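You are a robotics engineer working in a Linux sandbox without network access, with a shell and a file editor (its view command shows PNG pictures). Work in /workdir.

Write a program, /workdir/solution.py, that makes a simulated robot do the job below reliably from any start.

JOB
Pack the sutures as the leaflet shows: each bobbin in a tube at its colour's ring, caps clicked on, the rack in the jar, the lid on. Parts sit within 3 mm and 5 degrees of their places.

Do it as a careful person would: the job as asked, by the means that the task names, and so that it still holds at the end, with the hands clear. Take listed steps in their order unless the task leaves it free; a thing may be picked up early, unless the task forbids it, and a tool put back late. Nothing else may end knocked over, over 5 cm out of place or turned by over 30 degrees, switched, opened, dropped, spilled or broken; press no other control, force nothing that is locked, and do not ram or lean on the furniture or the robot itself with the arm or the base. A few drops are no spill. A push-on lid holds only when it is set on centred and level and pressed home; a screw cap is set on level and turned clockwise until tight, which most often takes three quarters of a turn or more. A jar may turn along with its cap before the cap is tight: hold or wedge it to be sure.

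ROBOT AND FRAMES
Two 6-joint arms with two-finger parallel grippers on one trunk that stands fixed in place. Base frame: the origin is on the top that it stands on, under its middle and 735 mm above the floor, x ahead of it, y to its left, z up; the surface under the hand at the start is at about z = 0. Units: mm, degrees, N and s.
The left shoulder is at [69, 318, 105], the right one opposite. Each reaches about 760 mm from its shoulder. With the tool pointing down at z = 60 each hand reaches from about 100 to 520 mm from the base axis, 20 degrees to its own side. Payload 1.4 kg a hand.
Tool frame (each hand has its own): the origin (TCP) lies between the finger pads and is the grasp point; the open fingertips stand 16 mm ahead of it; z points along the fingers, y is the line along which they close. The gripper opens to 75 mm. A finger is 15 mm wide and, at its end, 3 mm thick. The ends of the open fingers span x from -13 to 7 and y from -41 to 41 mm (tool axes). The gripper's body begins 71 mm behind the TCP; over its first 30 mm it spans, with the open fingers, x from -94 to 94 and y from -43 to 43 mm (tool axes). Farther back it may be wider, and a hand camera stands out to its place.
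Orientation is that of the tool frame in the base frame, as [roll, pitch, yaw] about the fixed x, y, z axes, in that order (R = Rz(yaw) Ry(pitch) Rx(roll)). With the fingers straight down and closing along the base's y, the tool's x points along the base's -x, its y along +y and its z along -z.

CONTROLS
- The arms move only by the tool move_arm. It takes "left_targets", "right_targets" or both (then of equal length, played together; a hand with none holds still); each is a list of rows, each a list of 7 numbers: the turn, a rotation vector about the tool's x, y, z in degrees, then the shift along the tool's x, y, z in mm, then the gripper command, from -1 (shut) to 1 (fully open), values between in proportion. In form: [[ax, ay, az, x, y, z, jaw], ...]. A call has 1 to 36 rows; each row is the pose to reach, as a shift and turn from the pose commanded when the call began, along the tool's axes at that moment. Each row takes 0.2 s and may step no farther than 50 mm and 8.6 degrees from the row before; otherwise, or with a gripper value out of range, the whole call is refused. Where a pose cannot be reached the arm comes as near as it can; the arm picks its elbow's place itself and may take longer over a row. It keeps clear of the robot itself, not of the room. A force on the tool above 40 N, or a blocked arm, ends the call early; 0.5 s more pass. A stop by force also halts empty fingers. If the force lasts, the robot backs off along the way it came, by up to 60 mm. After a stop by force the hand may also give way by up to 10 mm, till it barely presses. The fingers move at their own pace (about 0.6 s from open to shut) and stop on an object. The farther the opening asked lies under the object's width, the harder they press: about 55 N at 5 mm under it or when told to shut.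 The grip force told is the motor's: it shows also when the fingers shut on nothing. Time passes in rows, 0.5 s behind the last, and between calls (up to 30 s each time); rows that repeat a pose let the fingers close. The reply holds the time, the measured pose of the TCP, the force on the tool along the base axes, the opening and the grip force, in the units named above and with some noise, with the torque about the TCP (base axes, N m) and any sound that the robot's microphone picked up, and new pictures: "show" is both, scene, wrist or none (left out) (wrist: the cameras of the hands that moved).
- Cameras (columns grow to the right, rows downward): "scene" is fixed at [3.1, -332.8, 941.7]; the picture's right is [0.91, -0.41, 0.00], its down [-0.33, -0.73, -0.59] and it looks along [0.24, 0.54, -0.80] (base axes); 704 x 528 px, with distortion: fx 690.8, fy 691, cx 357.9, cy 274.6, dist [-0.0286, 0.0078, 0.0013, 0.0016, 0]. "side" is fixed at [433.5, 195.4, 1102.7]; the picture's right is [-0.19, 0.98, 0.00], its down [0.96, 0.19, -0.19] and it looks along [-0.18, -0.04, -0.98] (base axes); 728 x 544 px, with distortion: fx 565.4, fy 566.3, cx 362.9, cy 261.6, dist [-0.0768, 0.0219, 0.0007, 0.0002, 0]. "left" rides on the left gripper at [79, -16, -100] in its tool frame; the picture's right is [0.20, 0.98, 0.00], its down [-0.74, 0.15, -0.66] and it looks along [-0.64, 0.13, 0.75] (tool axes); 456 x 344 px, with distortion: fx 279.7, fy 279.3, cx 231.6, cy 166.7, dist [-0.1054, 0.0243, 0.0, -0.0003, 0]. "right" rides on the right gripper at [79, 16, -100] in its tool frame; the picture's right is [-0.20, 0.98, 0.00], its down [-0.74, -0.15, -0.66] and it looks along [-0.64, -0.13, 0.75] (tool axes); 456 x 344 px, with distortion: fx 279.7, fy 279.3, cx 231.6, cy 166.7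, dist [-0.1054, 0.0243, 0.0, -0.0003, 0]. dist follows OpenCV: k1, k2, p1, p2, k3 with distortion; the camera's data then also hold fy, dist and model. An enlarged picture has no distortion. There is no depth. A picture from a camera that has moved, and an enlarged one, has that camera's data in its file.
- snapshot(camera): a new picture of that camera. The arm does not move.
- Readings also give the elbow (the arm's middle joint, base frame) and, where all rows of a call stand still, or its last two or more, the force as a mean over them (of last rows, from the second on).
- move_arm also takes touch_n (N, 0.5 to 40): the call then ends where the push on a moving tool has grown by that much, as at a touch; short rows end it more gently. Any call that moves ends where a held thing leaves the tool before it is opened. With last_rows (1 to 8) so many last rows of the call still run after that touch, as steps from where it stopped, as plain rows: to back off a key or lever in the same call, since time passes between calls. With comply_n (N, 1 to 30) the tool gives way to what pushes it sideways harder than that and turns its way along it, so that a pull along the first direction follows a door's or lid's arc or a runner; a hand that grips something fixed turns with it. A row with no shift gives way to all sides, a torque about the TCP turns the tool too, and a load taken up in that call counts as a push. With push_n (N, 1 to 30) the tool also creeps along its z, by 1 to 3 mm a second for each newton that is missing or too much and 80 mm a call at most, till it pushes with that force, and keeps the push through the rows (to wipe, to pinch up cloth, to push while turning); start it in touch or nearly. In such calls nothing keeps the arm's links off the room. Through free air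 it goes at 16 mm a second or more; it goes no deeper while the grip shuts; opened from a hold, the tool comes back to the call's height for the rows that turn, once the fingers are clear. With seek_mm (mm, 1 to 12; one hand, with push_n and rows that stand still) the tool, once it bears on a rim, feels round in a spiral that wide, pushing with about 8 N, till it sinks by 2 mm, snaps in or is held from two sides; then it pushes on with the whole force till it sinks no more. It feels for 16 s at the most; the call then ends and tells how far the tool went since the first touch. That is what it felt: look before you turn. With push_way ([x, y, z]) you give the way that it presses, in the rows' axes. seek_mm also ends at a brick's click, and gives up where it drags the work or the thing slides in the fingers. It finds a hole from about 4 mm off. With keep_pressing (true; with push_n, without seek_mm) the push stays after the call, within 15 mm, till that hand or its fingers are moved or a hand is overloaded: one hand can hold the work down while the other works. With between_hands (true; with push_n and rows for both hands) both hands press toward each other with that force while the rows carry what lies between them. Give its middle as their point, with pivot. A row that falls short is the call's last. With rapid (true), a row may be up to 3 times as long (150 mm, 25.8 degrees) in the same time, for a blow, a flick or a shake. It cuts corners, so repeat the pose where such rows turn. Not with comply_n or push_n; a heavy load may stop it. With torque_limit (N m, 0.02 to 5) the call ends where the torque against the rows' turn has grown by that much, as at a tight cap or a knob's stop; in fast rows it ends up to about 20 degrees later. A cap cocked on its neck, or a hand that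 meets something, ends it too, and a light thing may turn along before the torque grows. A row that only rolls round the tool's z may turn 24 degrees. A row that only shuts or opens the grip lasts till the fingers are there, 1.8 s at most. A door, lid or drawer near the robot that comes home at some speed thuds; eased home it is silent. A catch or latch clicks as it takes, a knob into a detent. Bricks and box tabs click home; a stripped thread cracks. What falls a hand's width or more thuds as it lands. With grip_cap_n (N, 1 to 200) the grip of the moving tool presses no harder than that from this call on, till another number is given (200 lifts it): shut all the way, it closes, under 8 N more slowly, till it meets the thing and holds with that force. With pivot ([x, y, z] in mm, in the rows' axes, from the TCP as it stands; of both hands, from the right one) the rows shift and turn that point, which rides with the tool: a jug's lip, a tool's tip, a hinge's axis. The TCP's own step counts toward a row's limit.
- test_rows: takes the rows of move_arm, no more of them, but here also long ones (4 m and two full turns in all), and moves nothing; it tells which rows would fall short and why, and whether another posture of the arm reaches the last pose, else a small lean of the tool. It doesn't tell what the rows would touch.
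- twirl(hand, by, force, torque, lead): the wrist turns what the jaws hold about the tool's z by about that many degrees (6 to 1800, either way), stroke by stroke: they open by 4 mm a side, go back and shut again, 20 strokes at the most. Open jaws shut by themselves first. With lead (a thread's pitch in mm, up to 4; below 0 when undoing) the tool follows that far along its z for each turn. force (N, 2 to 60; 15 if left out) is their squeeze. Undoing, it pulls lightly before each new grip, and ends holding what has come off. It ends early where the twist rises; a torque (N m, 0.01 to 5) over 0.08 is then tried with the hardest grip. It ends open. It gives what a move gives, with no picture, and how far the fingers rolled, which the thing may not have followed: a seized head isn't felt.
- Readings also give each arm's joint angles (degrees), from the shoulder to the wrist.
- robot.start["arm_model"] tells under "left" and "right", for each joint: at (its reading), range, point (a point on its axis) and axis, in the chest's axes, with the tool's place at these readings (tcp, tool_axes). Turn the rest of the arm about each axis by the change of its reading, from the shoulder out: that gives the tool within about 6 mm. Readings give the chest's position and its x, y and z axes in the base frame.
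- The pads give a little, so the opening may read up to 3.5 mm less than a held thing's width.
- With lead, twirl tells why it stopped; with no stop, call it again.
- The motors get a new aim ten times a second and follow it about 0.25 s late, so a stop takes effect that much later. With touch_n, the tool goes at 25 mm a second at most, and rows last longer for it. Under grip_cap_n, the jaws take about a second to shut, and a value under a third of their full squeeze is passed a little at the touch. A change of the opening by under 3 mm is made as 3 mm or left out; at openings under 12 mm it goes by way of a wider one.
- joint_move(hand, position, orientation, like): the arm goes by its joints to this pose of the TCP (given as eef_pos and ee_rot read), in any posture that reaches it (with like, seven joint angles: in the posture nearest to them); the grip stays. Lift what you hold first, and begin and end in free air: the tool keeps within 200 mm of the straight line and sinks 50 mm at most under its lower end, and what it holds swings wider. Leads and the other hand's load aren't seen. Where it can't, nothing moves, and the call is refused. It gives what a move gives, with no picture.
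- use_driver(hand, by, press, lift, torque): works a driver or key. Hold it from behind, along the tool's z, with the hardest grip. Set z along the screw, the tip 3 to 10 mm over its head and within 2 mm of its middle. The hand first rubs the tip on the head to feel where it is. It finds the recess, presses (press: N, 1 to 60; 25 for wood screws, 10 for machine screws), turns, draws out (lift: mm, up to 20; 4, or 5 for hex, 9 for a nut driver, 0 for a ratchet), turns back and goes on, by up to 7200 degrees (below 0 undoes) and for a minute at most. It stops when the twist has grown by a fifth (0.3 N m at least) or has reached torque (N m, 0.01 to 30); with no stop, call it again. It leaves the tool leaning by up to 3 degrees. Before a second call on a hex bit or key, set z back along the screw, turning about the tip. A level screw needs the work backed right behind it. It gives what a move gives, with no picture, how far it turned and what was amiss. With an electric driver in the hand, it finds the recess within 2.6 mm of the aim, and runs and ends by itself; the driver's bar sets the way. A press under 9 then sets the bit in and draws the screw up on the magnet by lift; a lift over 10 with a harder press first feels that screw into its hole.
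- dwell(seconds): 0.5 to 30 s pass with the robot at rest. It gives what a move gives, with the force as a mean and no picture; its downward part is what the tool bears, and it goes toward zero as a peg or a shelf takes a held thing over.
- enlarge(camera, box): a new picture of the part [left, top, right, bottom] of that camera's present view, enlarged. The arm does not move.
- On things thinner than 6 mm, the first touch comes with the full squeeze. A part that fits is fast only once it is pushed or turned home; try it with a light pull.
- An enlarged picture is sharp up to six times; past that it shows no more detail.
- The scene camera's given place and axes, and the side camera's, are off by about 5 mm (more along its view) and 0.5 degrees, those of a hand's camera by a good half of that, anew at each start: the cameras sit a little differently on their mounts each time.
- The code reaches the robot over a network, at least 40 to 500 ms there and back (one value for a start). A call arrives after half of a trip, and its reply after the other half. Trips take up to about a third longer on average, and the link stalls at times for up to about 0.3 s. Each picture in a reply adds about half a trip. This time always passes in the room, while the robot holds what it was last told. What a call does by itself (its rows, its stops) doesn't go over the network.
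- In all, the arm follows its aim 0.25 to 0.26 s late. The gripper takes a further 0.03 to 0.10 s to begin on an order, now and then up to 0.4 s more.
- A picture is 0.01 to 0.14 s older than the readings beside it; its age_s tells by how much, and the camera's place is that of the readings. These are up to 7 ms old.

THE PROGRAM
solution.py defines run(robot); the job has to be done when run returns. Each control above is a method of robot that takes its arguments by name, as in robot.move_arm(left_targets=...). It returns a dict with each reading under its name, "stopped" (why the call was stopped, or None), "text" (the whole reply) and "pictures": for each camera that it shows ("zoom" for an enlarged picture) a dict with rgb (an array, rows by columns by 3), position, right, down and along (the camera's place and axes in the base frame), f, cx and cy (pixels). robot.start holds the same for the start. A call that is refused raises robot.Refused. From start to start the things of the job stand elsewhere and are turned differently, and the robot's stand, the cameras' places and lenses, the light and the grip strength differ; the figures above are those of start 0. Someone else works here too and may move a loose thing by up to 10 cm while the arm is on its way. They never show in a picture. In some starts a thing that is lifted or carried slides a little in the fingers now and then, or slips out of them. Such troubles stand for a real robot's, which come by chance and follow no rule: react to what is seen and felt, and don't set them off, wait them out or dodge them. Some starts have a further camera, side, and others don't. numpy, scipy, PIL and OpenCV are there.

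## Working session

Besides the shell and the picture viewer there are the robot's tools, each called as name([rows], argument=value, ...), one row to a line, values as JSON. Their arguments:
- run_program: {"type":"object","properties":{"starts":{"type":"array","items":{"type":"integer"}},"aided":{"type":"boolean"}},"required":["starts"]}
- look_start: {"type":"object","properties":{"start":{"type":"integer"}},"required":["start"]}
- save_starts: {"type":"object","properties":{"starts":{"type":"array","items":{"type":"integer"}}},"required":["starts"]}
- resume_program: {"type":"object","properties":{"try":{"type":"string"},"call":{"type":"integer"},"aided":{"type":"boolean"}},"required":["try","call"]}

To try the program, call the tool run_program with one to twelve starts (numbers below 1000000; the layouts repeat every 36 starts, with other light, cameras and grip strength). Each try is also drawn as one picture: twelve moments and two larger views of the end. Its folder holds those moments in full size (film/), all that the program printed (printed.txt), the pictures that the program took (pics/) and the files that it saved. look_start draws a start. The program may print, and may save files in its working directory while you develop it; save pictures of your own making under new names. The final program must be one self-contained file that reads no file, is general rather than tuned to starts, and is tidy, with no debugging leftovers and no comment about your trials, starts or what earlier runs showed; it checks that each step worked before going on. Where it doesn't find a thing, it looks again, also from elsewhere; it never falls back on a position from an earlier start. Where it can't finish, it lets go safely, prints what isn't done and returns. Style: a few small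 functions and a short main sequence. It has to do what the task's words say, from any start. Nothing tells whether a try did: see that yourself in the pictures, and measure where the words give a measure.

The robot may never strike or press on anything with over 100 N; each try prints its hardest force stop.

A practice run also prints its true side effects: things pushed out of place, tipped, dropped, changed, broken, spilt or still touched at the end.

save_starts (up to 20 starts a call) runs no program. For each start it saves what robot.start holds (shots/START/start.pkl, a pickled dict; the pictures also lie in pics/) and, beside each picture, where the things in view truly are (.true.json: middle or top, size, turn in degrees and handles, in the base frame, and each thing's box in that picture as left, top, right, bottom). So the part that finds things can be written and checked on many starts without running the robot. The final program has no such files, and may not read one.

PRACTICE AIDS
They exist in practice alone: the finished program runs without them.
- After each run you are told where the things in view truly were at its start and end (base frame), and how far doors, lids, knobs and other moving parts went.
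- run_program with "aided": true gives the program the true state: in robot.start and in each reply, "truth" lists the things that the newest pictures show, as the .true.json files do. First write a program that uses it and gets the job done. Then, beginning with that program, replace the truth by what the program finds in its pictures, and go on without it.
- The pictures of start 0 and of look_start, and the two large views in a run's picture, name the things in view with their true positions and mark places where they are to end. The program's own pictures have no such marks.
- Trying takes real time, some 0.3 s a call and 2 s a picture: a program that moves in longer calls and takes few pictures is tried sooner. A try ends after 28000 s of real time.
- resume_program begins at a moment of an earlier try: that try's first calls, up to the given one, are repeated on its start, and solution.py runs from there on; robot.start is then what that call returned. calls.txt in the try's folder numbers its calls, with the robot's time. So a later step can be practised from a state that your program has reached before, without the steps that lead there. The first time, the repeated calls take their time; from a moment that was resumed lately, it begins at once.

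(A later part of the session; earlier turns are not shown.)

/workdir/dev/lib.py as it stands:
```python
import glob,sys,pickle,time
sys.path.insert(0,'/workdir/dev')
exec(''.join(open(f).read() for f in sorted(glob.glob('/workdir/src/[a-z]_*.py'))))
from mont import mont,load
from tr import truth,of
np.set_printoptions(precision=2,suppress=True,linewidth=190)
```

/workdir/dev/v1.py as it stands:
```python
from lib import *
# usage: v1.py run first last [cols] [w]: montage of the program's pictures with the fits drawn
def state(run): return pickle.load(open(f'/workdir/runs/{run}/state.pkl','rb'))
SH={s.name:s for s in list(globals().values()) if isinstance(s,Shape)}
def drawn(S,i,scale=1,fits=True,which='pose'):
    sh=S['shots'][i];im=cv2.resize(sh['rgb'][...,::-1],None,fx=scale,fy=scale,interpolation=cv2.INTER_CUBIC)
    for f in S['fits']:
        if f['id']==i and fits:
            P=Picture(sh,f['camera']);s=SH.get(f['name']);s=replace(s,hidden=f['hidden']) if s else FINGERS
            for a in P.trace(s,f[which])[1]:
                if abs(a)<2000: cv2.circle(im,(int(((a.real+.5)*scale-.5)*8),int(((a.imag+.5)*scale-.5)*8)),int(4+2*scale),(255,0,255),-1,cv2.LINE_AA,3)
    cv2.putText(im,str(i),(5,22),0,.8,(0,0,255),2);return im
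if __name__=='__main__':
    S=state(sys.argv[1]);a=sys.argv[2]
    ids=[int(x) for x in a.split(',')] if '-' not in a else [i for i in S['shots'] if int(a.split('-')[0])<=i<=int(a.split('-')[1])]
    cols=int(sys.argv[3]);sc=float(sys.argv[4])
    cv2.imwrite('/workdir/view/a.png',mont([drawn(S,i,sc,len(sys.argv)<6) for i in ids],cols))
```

```bash
cd /workdir/runs; sed -n '/FOUND/,$p' 011_start0/log.txt | cut -c1-200 | awk '/PLAN/{n++} n==1||n==4||n==6' | sed 's/  */ /g'
```

```text
[ 90 254.7] PLAN tube 0.58 hole 5 z 6 tilt 5 az 30 -10
[ 91 260.8] l 20rows last[317.41 304.56 -0.9 -0.17] pos[383.5 471.1 107.5] F[2.9 1.9 1.4] open 30.8 gf 0.0 
[ 92 260.8] fit tube pic92 share 0.73 at[382.74 466.58 6.36] lean[ 0.22 -0.27] moved[-0.27 0.82 1.36 0.07 -0.34 0. ]
[ 93 262.2] l 2rows last[ 2.12 1.07 6.68 -0.17] pos[381.9 471.4 100.3] F[2.3 0.9 1. ] open 30.8 gf 0.1 
[ 94 263.5] l 3rows last[ 2.96 0.57 21.46 -0.17] pos[381.9 472.5 78. ] F[ 0.3 -0.7 1.5] open 30.8 gf 0.1 
[ 95 264.6] l 2rows last[ 0.65 -1.05 -0.69 -0.17] pos[382.4 471.7 78.4] F[0.4 0.1 0.5] open 30.8 gf 0.1 
[ 96 265.7] l 2rows last[ 0.76 -0.1 -0.33 -0.17] pos[381.8 470.2 77.9] F[1.8 0.3 0.5] open 30.8 gf 0.0 
[ 97 266.7] l 2rows last[-0.55 0.91 -0.69 -0.17] pos[381.6 470.9 78. ] F[-0.6 0.9 0.1] open 30.8 gf 0.0 
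[ 98 267.8] l 2rows last[-0.37 0.21 -0.59 -0.17] pos[382.2 470.7 79. ] F[ 1.9 2. -0.1] open 30.8 gf 0.0 
[ 99 268.9] l 2rows last[ 0.19 0.7 0.33 -0.17] pos[381.8 472. 79. ] F[ 0. 0.3 -0.6] open 30.8 gf 0.1 
[100 268.9] fit tube pic100 share 0.74 at[382.05 467.4 6.8 ] lean[ 0.21 -0.27] moved[ 1.05 0.25 0.43 -0. 0.01 -0. ]
[101 271.0] l 1rows last[ 0. 0. 0. -1.] pos[381.7 472.1 79. ] F[0.7 0.3 0.7] open 16.3 gf 20.8 {'grip_cap_n': 25} 
[102 271.0] fit tube pic102 share 0.64 at[381.93 467.16 6.88] lean[ 0.29 -0.19] moved[-0.12 -0.12 0.08 -0.03 0.1 0. ]
[102 271.0] HELD [-0.57 -0.03 0.14 0.21 0.3 -0.01]
[103 272.9] l 5rows last[ -5.53 -2.14 -39.18 -1. ] pos[384.1 472.4 120. ] F[-2.7 -1.6 -1.1] open 16.3 gf 20.9 
[104 272.9] fit tube pic104 share 0.69 at[385.59 468.06 48.04] lean[-0.82 -1.05] moved[ 0.28 0.01 -0.01 0.2 -1.21 0. ]
[105 279.5] l 28rows last[ 257.15 -179.24 -36.12 -1. ] pos[240.8 192. 127.5] F[ 1.4 -0.6 0.7] open 16.3 gf 20.7 
[106 279.5] fit rack pic106 share 0.89 at[223.89 216.21 -0.13] lean[-0.05 0.05] moved[-0.31 0.19 -0.13 -0.06 -0.03 0.09]
[107 279.5] fit tube pic107 share 0.57 at[244.92 195.92 53.13] lean[0.59 0.21] moved[ 0.36 -0.1 -0.3 0.07 0.27 -0. ]
[108 281.1] l 2rows last[-0.87 0.03 9.37 -1. ] pos[242. 190.4 118.8] F[ 0.7 -0.7 0.5] open 16.3 gf 21.0 
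[109 282.1] l 2rows last[-0.37 1.09 0.39 -1. ] pos[242.5 190.3 117.8] F[ 0.6 -0.5 0.4] open 16.3 gf 20.5 
[110 283.2] l 2rows last[ 0.02 1.03 -0.65 -1. ] pos[242.8 190.8 118.4] F[-1. -0.6 -1. ] open 16.3 gf 20.3 
[111 284.3] l 2rows last[ 0.29 0.52 -0.05 -1. ] pos[243.8 191.4 118.2] F[-1. 0.3 -1.4] open 16.3 gf 20.6 
[112 285.4] l 2rows last[ 1.13 -0.28 -0.29 -1. ] pos[241.9 191.3 118.4] F[1.4 0.4 0.5] open 16.3 gf 21.0 
[113 286.5] l 2rows last[-0.69 0.21 0.08 -1. ] pos[242.4 191. 119.3] F[-1.5 0.8 -1.4] open 16.3 gf 20.7 
[114 286.5] fit rack pic114 share 0.89 at[223.72 215.93 -0.15] lean[-0.08 0.1 ] moved[-0.26 -0.17 -0.02 -0.06 -0.01 -0.15]
[115 286.5] fit tube pic115 share 0.59 at[247.87 195.19 44.46] lean[0.07 0.13] moved[ 0.39 0. -0.36 -0.03 0.26 0. ]
[116 288.1] l 2rows last[ 0.73 -0.49 0.56 -1. ] pos[242.6 190.9 118.6] F[0.1 0.4 2. ] open 16.3 gf 20.8 
[117 289.1] l 2rows last[ 0.66 0.02 -0.24 -1. ] pos[241.5 191.1 118.5] F[ 1.9 -1.3 -0.2] open 16.3 gf 20.4 
[118 290.3] l 2rows last[-0.46 0.04 -0.21 -1. ] pos[241.2 191.5 118.4] F[-0.2 -1. -1. ] open 16.3 gf 20.8 
[119 291.4] l 2rows last[-0.84 -0.31 -0.25 -1. ] pos[241.2 190.4 118.5] F[-1. 0.1 -1.2] open 16.3 gf 20.6 
[120 292.4] l 2rows last[-0.62 0.78 -0.24 -1. ] pos[242.3 191.3 118.5] F[-0.4 0.9 -1.3] open 16.3 gf 21.0 
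[121 293.5] l 2rows last[ 0.28 -0.32 -0.28 -1. ] pos[242.6 191.6 118.9] F[ 0.3 -0.3 -0.4] open 16.3 gf 20.6 
[122 293.5] fit rack pic122 share 0.89 at[224. 216.36 -0.23] lean[-0.11 0.17] moved[-0.37 -0.4 -0.08 -0.07 -0.01 0.14]
[123 293.5] fit tube pic123 share 0.59 at[248.16 195.65 43.78] lean[0.18 0.06] moved[ 0.26 0.05 -0.42 0. 0.13 0. ]
[124 295.1] l 2rows last[ 0.89 -0.38 0.91 -1. ] pos[241.3 190.9 118. ] F[ 1.7 -0.1 1.5] open 16.3 gf 20.5 
[125 296.2] l 2rows last[-0.55 0.76 -0.1 -1. ] pos[241.7 190.6 118.1] F[ 0.2 -1.3 0.7] open 16.1 gf 20.9 
[126 297.3] l 2rows last[-0.09 0.98 -0.06 -1. ] pos[242.3 192.4 117.9] F[-0.8 -0.8 -0.5] open 16.1 gf 20.7 
[127 298.4] l 2rows last[ 0.13 -0.91 -0.17 -1. ] pos[242. 192.8 119. ] F[ 1. -0.6 0.2] open 16.1 gf 20.8 
[128 299.4] l 2rows last[-0.11 -1.17 0.98 -1. ] pos[241.4 191.5 117.6] F[-0.5 1. 0.5] open 16.1 gf 19.9 
[129 300.5] l 2rows last[-0.61 0.14 -0.46 -1. ] pos[242.1 191.1 117.6] F[-1.2 0.4 -1.1] open 16.1 gf 21.0 
[129 300.5] DESCEND
[130 302.2] l 5rows last[ 1.51 0.95 10.34 -1. ] pos[242.8 192.4 107.8] F[ 1. -0.8 -0.1] open 16.1 gf 20.9 
[130 302.2] foot 32.56007419464609
[132 304.3] l 6rows last[ 4.2 0.25 26.48 -1. ] pos[241.3 190.2 80.3] F[-0.5 0.6 0.4] open 16.1 gf 20.9 
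[132 304.3] foot 5.00780556784065
[134 305.6] l 1rows last[ 0. 0. 0. -0.39] pos[241. 190.6 79.7] F[0.3 0.2 0.9] open 23.2 gf 0.1 
[135 307.1] l 4rows last[ -3.91 -1.6 -29.67 -0.39] pos[241.2 189.5 110.7] F[ 0.6 0.7 -1.3] open 23.2 gf 0.1 
[136 307.1] fit tube pic136 share 0.64 at[247.1 194.83 4.33] lean[-0.27 0.1 ] moved[ 0.04 0.28 0.44 0.01 -0.17 -0. ]
[218 397.2] PLAN bobbin 0.53 hole 3 z 46 tilt 25 az 70 10
[219 404.7] l 32rows last[ 255.69 -52.53 -149.76 -0.31] pos[232. 553.9 103.7] F[0.3 0.3 0.7] open 26.2 gf 0.0 
[220 404.7] fit bobbin pic220 share 0.74 at[234.3 554.31 4.33] lean[ 0.29 -0.75] moved[ 0.91 -0.51 -0.67 0.18 -0.78 0. ]
[221 406.3] l 3rows last[ 1.78 2.97 13.23 -0.31] pos[232.9 558.3 89.4] F[0.7 1.1 0.5] open 26.2 gf 0.1 
[222 407.4] l 2rows last[-0.56 2.22 -1.63 -0.31] pos[230.3 560.3 91.1] F[ 1.5 0. -0.4] open 26.2 gf 0.1 
[223 408.5] l 2rows last[ 1.05 -0.9 -0.48 -0.31] pos[230.3 558.7 91.3] F[ 0.9 1.7 -0.5] open 26.2 gf 0.1 
[224 409.5] l 2rows last[-0.19 -0.3 0.37 -0.31] pos[230.4 558.3 90.4] F[1.3 1.9 0.2] open 26.2 gf 0.0 
[225 410.6] l 2rows last[-0.9 -0.08 -0.28 -0.31] pos[230.3 558.1 90.7] F[ 0.2 0.6 -0.7] open 26.2 gf 0.1 
[226 411.7] l 2rows last[-0.96 -0.09 0.09 -0.31] pos[230.7 558.6 91.5] F[ 0.8 0.8 -0.5] open 26.2 gf 0.0 
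[227 412.9] l 3rows last[10.22 0.7 19.92 -0.31] pos[229.8 559.3 69.9] F[0.9 0.1 0.1] open 26.2 gf 0.1 
[228 414.1] l 2rows last[ 0.57 -0.72 0.62 -0.31] pos[230.6 558.7 68.6] F[-1.7 -2.2 -1.6] open 26.2 gf 0.0 
[229 414.1] fit bobbin pic229 share 0.71 at[235.48 555.25 5.18] lean[ 0.04 -1.34] moved[ 0.3 -1. 0.83 -0.34 -0.55 -0. ]
[230 416.0] l 1rows last[ 0. 0. 0. -1.] pos[230.7 559.2 68.5] F[-0.2 -0.9 -0.5] open 10.8 gf 21.5 {'grip_cap_n': 25} 
[231 416.0] fit bobbin pic231 share 0.68 at[234.9 556.06 5.68] lean[-0.86 -1.61] moved[ 0.08 1.47 0.48 -0.75 -0.56 0. ]
[231 416.0] HELD [ 0.31 0.58 1.79 -0.29 -1.88 -0.22]
[232 417.9] l 5rows last[-18.31 -1.44 -35.99 -1. ] pos[233.1 558.6 108.5] F[-0.1 0.3 -1.3] open 10.8 gf 21.6 
[233 417.9] fit bobbin pic233 share 0.75 at[236.46 555.4 45.37] lean[-0.84 -1.64] moved[ 0.11 0.08 -0.07 0.03 -0.08 0. ]
[234 423.9] l 25rows last[ 298.26 -85.86 -197.87 -1. ] pos[175.3 198. 147.7] F[ 0. -0.9 2.1] open 10.8 gf 21.1 
[235 423.9] fit rack pic235 share 0.91 at[222.67 216.9 0.37] lean[-0.28 -0.01] moved[-0.3 0.1 0.44 -0.07 -0.22 0.8 ]
[236 423.9] fit bobbin pic236 share 0.72 at[186.88 207.01 85.44] lean[0.12 0.03] moved[ 0.01 0.06 0.01 -0.09 0.4 0. ]
[236 423.9] fit tube pic236 share 0.65 at[193.9 206.72 4. ] lean[-0.77 -0.26] moved[-0.18 0.11 -0.21 -0.17 -0.49 0. ]
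[237 425.5] l 2rows last[-3.57 -1.21 7.07 -1. ] pos[180.8 197.7 143.1] F[ 0. -0.6 0. ] open 10.8 gf 21.3 
[238 425.5] fit rack pic238 share 0.91 at[222.89 217.16 0.05] lean[-0.29 -0.02] moved[ 0.29 0.17 -0.32 0.01 -0.01 0.09]
[239 425.5] fit bobbin pic239 share 0.66 at[189.5 205.76 80.49] lean[2.79 0.74] moved[-0.53 -0.11 -0.12 -0.29 2.87 0. ]
[239 425.5] fit tube pic239 share 0.64 at[194.08 207.01 3.63] lean[-0.73 -0.33] moved[-0.03 0.06 -0.04 0.07 0.02 0. ]
[240 427.1] l 2rows last[ 0.13 -0.11 0.8 -1. ] pos[181.2 197.1 142.9] F[0.4 0.1 1.3] open 10.8 gf 21.3 
[241 428.2] l 2rows last[ 0.74 0.89 0.53 -1. ] pos[182. 197.1 142.7] F[ 0.3 -0.7 1.8] open 10.8 gf 21.1 
[242 429.3] l 2rows last[ 1.36 1. 0. -1. ] pos[180.7 197.5 141.9] F[-0.1 1.3 -0.6] open 10.8 gf 21.4 
[243 430.4] l 2rows last[-0.08 0.38 -0.16 -1. ] pos[181. 197.6 141.6] F[-1.3 0.6 -1.2] open 10.8 gf 20.9 
[244 431.4] l 2rows last[ 0.08 0.31 -0.57 -1. ] pos[181.2 198. 142.2] F[-0.4 -0.7 -1.2] open 10.8 gf 21.5 
[245 432.6] l 2rows last[ 0.58 -0.03 -0.12 -1. ] pos[180. 198.5 142.3] F[ 1. -0.3 -0.3] open 10.8 gf 21.0 
[246 432.6] fit rack pic246 share 0.90 at[222.6 216.34 0.32] lean[-0.27 0. ] moved[-0.53 0.01 0.27 -0.01 0.02 -0.2 ]
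[247 432.6] fit bobbin pic247 share 0.66 at[192.31 206.87 80.24] lean[0. 0.41] moved[-0.05 -0.02 0.16 -0.01 0.21 0. ]
[247 432.6] fit tube pic247 share 0.64 at[193.65 206.29 3.86] lean[-0.59 -0.28] moved[-0.05 0.04 -0.05 0.02 0.13 0. ]
[248 434.2] l 2rows last[ 0.25 -1.37 1.11 -1. ] pos[180.7 197.9 140.9] F[ 0.1 0.3 -0.3] open 10.8 gf 21.1 
[249 435.2] l 2rows last[ 0.37 -0.63 -0.4 -1. ] pos[181.2 196.9 141.7] F[ 0.1 1.2 -0.8] open 10.8 gf 21.0 
[250 436.3] l 2rows last[ 1. 0.47 0.12 -1. ] pos[180.2 196.8 141.7] F[ 1. -0.7 1. ] open 10.8 gf 21.9 
[251 437.4] l 2rows last[ 0.1 0.42 0.56 -1. ] pos[179.5 197.9 140.6] F[ 0.9 -0.7 1.3] open 10.8 gf 20.9 
[252 438.5] l 2rows last[-0.83 -0.82 -0.15 -1. ] pos[180.2 197.2 141.6] F[-0.5 -0.1 -0.8] open 10.8 gf 21.1 
[252 438.5] DESCEND
[253 440.1] l 5rows last[ 5.03 0.53 10.32 -1. ] pos[179.9 197.5 132.7] F[-3. 0.7 19.2] open 10.8 gf 21.6 
[253 440.1] foot 70.74854172883076
[255 442.1] l 6rows last[10.97 0.63 21.68 -1. ] pos[196.5 200.7 125. ] F[-0.9 1.2 5.1] open 10.8 gf 20.4 {'stopped': 'stopped in row 6 (left hand): the force on the tool passed its limit at 
[255 442.1] foot 64.01319186109065
[257 443.5] l 1rows last[ 0. 0. 0. -0.52] pos[194.5 199.5 123.9] F[ 0.2 -0.1 1.1] open 17.7 gf 0.1 {'stops so far': '1, the hardest at 45 N'}
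[258 444.9] l 4rows last[-15.97 -1.09 -25.46 -0.52] pos[193.6 199.6 152.8] F[ 0.2 0.7 -0.1] open 17.7 gf 0.0 {'stops so far': '1, the hardest at 45 N'}
[259 444.9] fit bobbin pic259 share 0.41 at[194.27 207.11 5.54] lean[-0.17 0.03] moved[-0.01 0.03 -0.15 0. 0.1 -0. ]
[298 486.2] PLAN cap 1.17 hole 3 z 66 tilt 0 az -50 -120
[299 490.3] l 14rows last[ -11.71 -182.37 97.69 -0.04] pos[229.3 56. 62.6] F[-0.8 -0.8 1.1] open 35.7 gf 0.1 {'stops so far': '1, the hardest at 45 N'}
[300 490.3] fit cap pic300 share 0.90 at[239.68 66.35 5.31] lean[-0.13 0.33] moved[ 0.44 0.69 1.31 -0.14 0.33 -0. ]
[301 491.6] l 2rows last[ 2.52 3.54 9.24 -0.04] pos[229.1 59.6 52.9] F[ 0.2 -1.5 2.5] open 35.7 gf 0.2 {'stops so far': '1, the hardest at 45 N'}
[302 492.7] l 2rows last[-0.97 1.18 -0.07 -0.04] pos[230.4 60. 51.7] F[ 1.6 -1. 0. ] open 35.7 gf 0.0 {'stops so far': '1, the hardest at 45 N'}
[303 493.8] l 2rows last[-0.53 -0.15 -1.22 -0.04] pos[231.5 60.4 52.4] F[ 0.8 -0.9 -0.6] open 35.7 gf 0.1 {'stops so far': '1, the hardest at 45 N'}
[304 494.8] l 2rows last[-0.12 -1.21 -0.48 -0.04] pos[231. 59.2 53. ] F[-1.1 1. -0.3] open 35.7 gf 0.0 {'stops so far': '1, the hardest at 45 N'}
[305 495.9] l 2rows last[ 0.53 -0.05 0.03 -0.04] pos[232. 59.1 53.2] F[-1.5 1. -0.1] open 35.7 gf 0.1 {'stops so far': '1, the hardest at 45 N'}
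[306 496.9] l 2rows last[ 1.25 -0.75 0.23 -0.04] pos[230.9 59. 53.1] F[ 1.9 -0.9 0. ] open 35.7 gf 0.1 {'stops so far': '1, the hardest at 45 N'}
[307 498.2] l 3rows last[ 1.84 0.93 22. -0.04] pos[229.2 59.6 31.1] F[-1.1 2.1 -0.6] open 35.7 gf 0.2 {'stops so far': '1, the hardest at 45 N'}
[308 499.3] l 2rows last[-0.84 0.77 0.1 -0.04] pos[230.4 58.4 32.4] F[-0.9 1. -0.9] open 35.7 gf 0.2 {'stops so far': '1, the hardest at 45 N'}
[309 500.4] l 2rows last[ 0.91 0.65 1.32 -0.04] pos[230.9 59.4 30.6] F[-0.9 1.7 0.1] open 35.7 gf 0.0 {'stops so far': '1, the hardest at 45 N'}
[310 501.4] l 2rows last[ 0.36 -0.45 -0.41 -0.04] pos[230. 60.5 29.4] F[ 1.2 -1.3 0.6] open 35.7 gf 0.1 {'stops so far': '1, the hardest at 45 N'}
[311 502.6] l 2rows last[-1.12 -0.49 -1.54 -0.04] pos[230.6 59.3 31.3] F[-0.5 0.3 -0.8] open 35.7 gf 0.0 {'stops so far': '1, the hardest at 45 N'}
[312 502.6] fit cap pic312 share 0.90 at[239.73 66.05 5.59] lean[-0.17 0.63] moved[-0.24 -0.05 0.28 -0.04 0.29 -0. ]
[313 504.5] l 1rows last[ 0. 0. 0. -1.] pos[231. 58.8 32.1] F[-0.1 0.4 1. ] open 21.5 gf 21.5 {'grip_cap_n': 25} {'stops so far': '1, the hardest at 45 N'}
[314 504.5] fit cap pic314 share 0.84 at[239.63 66.17 5.32] lean[-0.44 0.63] moved[-0.19 -0.04 -0.27 0.21 -0.18 -0. ]
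[314 504.5] HELD [-1.09 -0.34 -0.91 0.15 -0.37 0.03]
[315 506.4] l 5rows last[ -1.35 -1.75 -38.84 -1. ] pos[231.6 60.3 70. ] F[-1.6 2.3 -1.7] open 21.5 gf 21.1 {'stops so far': '1, the hardest at 45 N'}
[316 506.4] fit cap pic316 share 0.78 at[239.84 67.58 43.45] lean[0.04 0.14] moved[ 0.03 0.13 0.02 -0.15 0.1 0. ]
[317 511.5] l 21rows last[133.89 49.85 -52.1 -1. ] pos[184.6 199.7 113.5] F[ 0. -1.5 2.1] open 21.5 gf 21.3 {'stops so far': '1, the hardest at 45 N'}
[318 511.5] fit rack pic318 share 0.86 at[222.91 215.63 0.22] lean[-0.16 -0.1 ] moved[ 0.15 -0.02 0.22 0.06 0.14 1.77]
[319 511.5] fit cap pic319 share 0.75 at[191.84 207.99 88.85] lean[0.57 1.95] moved[-0.39 -0.17 0.24 0.25 -2.06 0. ]
[319 511.5] fit tube pic319 share 0.45 at[194.05 205.93 3.75] lean[-0.38 -0.4 ] moved[-0.13 0.19 -0.05 0.04 0.08 -0. ]
[320 513.2] l 2rows last[-1.88 2.18 9.29 -1. ] pos[185.7 195.7 105.5] F[ 0.3 0.9 -0.5] open 21.5 gf 21.0 {'stops so far': '1, the hardest at 45 N'}
[321 514.2] l 2rows last[ 0.17 -0.18 1.19 -1. ] pos[185.6 196.4 104.3] F[ 1. -0.4 1.6] open 21.5 gf 21.8 {'stops so far': '1, the hardest at 45 N'}
[322 515.3] l 2rows last[-0.41 0.29 0.01 -1. ] pos[186.2 196. 103.5] F[ 0.1 0.6 -1. ] open 21.5 gf 22.2 {'stops so far': '1, the hardest at 45 N'}
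[323 516.4] l 2rows last[-0.4 -0.41 -0.8 -1. ] pos[186. 196.5 104.3] F[-0.7 -1.2 1.2] open 21.5 gf 20.7 {'stops so far': '1, the hardest at 45 N'}
[324 517.5] l 2rows last[-0.71 0. 0.02 -1. ] pos[185.2 195.8 104. ] F[0.4 0.3 0.4] open 21.5 gf 21.7 {'stops so far': '1, the hardest at 45 N'}
[325 518.5] l 2rows last[ 0.3 0.33 -0.3 -1. ] pos[185.4 196.1 104. ] F[-0.9 0.1 1.2] open 21.5 gf 21.6 {'stops so far': '1, the hardest at 45 N'}
[326 518.5] fit rack pic326 share 0.83 at[222.63 215.46 0.15] lean[-0.08 -0.01] moved[-0.25 -0.02 -0.07 -0.06 0.11 -0.03]
[327 518.5] fit cap pic327 share 0.69 at[193.48 205.1 80.41] lean[0.13 0.9 ] moved[-0.19 -0.03 0.25 0.24 -0.7 0. ]
[327 518.5] fit tube pic327 share 0.37 at[194.28 206.97 3.43] lean[-0.29 0.05] moved[-0.1 0.04 -0.33 -0.32 0.12 0. ]
[328 520.1] l 2rows last[ 1.56 -0.58 0.45 -1. ] pos[185.8 196.9 103.9] F[ 0. -0.6 -0.3] open 21.5 gf 21.2 {'stops so far': '1, the hardest at 45 N'}
[329 520.1] fit rack pic329 share 0.83 at[222.37 215.21 0.17] lean[-0.02 0.01] moved[-0.28 -0.15 0.02 -0. 0.06 -0.11]
[330 520.1] fit cap pic330 share 0.72 at[194.01 206.21 80.38] lean[-0.08 -0.3 ] moved[ 0. 0.03 -0.02 0.17 0.36 -0. ]
[330 520.1] fit tube pic330 share 0.35 at[193.75 206.12 3.44] lean[-0.2 0.11] moved[-0.11 -0.18 -0.04 -0.03 0.05 0. ]
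[331 521.7] l 2rows last[-0.1 -0.48 1.13 -1. ] pos[185.4 196.4 103.2] F[-0.1 0.8 -0.4] open 21.5 gf 21.5 {'stops so far': '1, the hardest at 45 N'}
[331 521.7] DESCEND
[332 523.0] l 3rows last[ 0.09 -0.07 3.33 -1. ] pos[186.1 197.6 99.6] F[ 1.4 -1.3 0.9] open 21.5 gf 21.3 {'stops so far': '1, the hardest at 45 N'}
[332 523.0] foot 75.7740345105976
[334 524.3] l 2rows last[-1.02 -0.32 2.66 -1. ] pos[185.1 196. 96.7] F[ 1.5 -0.3 0.4] open 21.5 gf 22.1 {'stops so far': '1, the hardest at 45 N'}
[334 524.3] foot 72.79915630600014
[336 525.6] l 2rows last[ 0.95 -0.29 2.81 -1. ] pos[184.6 196.2 94.3] F[0.3 0.6 0.7] open 21.5 gf 21.8 {'stops so far': '1, the hardest at 45 N'}
[336 525.6] foot 70.41633497578925
[338 527.2] l 3rows last[ 0.76 0.14 3.49 -1. ] pos[185.8 197.1 91.3] F[ 0. -1.2 5.3] open 21.5 gf 21.8 {'stops so far': '1, the hardest at 45 N'}
[338 527.2] foot 67.42776020765221
[340 528.7] l 3rows last[-0.69 -0.39 3.75 -1. ] pos[186.5 198. 90.1] F[-1.4 -1.4 12.9] open 21.5 gf 21.2 {'stops so far': '1, the hardest at 45 N'}
[340 528.7] foot 66.38319620997245
[342 530.2] l 3rows last[-1.69 -0.57 5.1 -1. ] pos[186.5 198.7 86.3] F[-2.2 -2.2 17.9] open 21.7 gf 22.1 {'heard': 'snap', 'stops so far': '1, the hardest at 45 N'}
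[342 530.2] foot 62.65547713158951
[344 531.7] l 3rows last[-2.52 -0.15 4.17 -1. ] pos[186.4 199.4 83.3] F[-2.2 -1.5 17.3] open 21.5 gf 21.4 {'stops so far': '1, the hardest at 45 N'}
[344 531.7] foot 59.576730920569986
[347 533.2] l 1rows last[ 0. 0. 0. -0.25] pos[182.8 195.2 79.2] F[-1.2 -0.7 1.7] open 27.6 gf 0.0 {'stops so far': '1, the hardest at 45 N'}
[348 534.7] l 4rows last[ -0.59 0.64 -29.98 -0.25] pos[182.3 195. 107.8] F[ 0.1 0.2 -1.6] open 27.6 gf 0.0 {'stops so far': '1, the hardest at 45 N'}
[349 534.7] fit cap pic349 share 0.75 at[192.98 205.11 65.96] lean[0.14 0.02] moved[-0.08 0.14 -0.21 0.05 0.15 0. ]
```

```bash
cd /workdir/dev; python v1.py 011_start0 92,102,104,106,123,131,133,136,220,231,233,247 4 1.05
```

```text
(no output)
```

View /workdir/view/a.png

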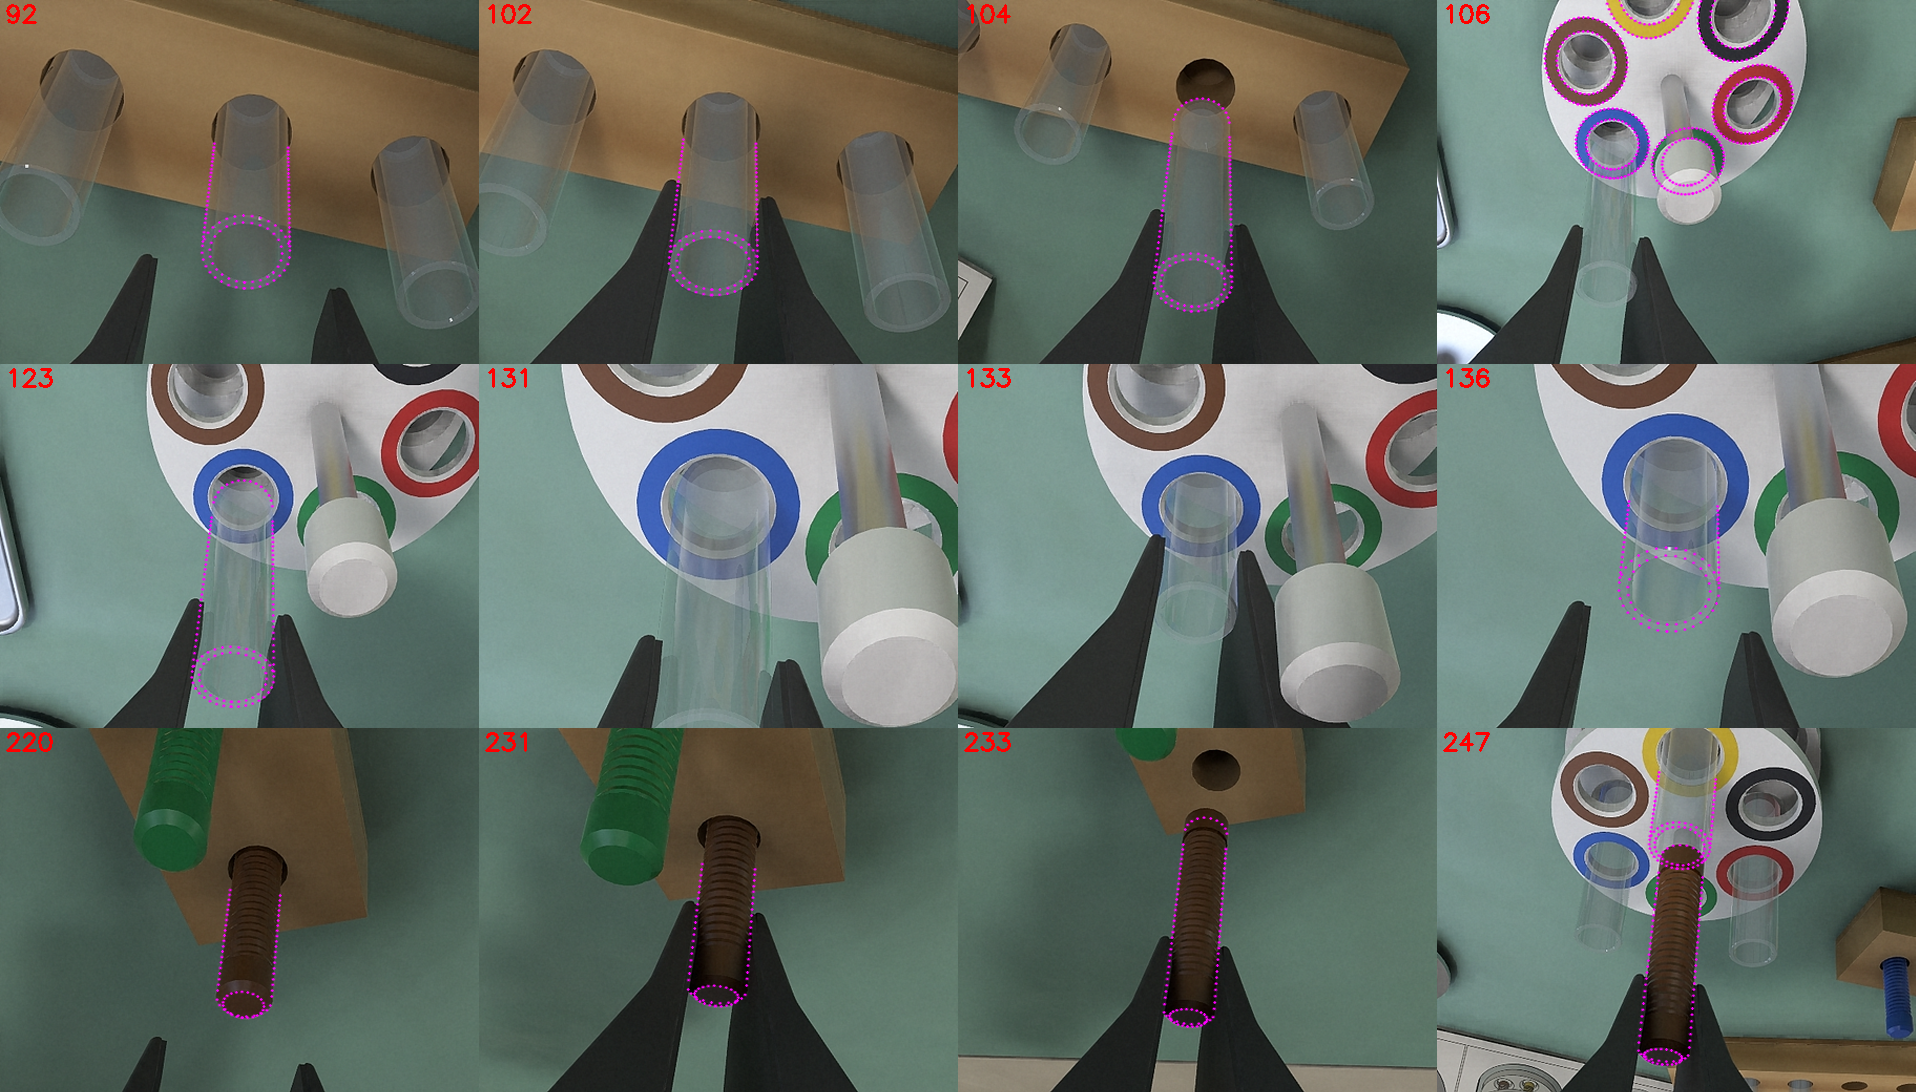

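```bash
cd /workdir/dev; python v1.py 011_start0 254,256,259,300,316,330,333,337,339,341,343,349 4 1.05 nofit
```

```text
(no output)
```

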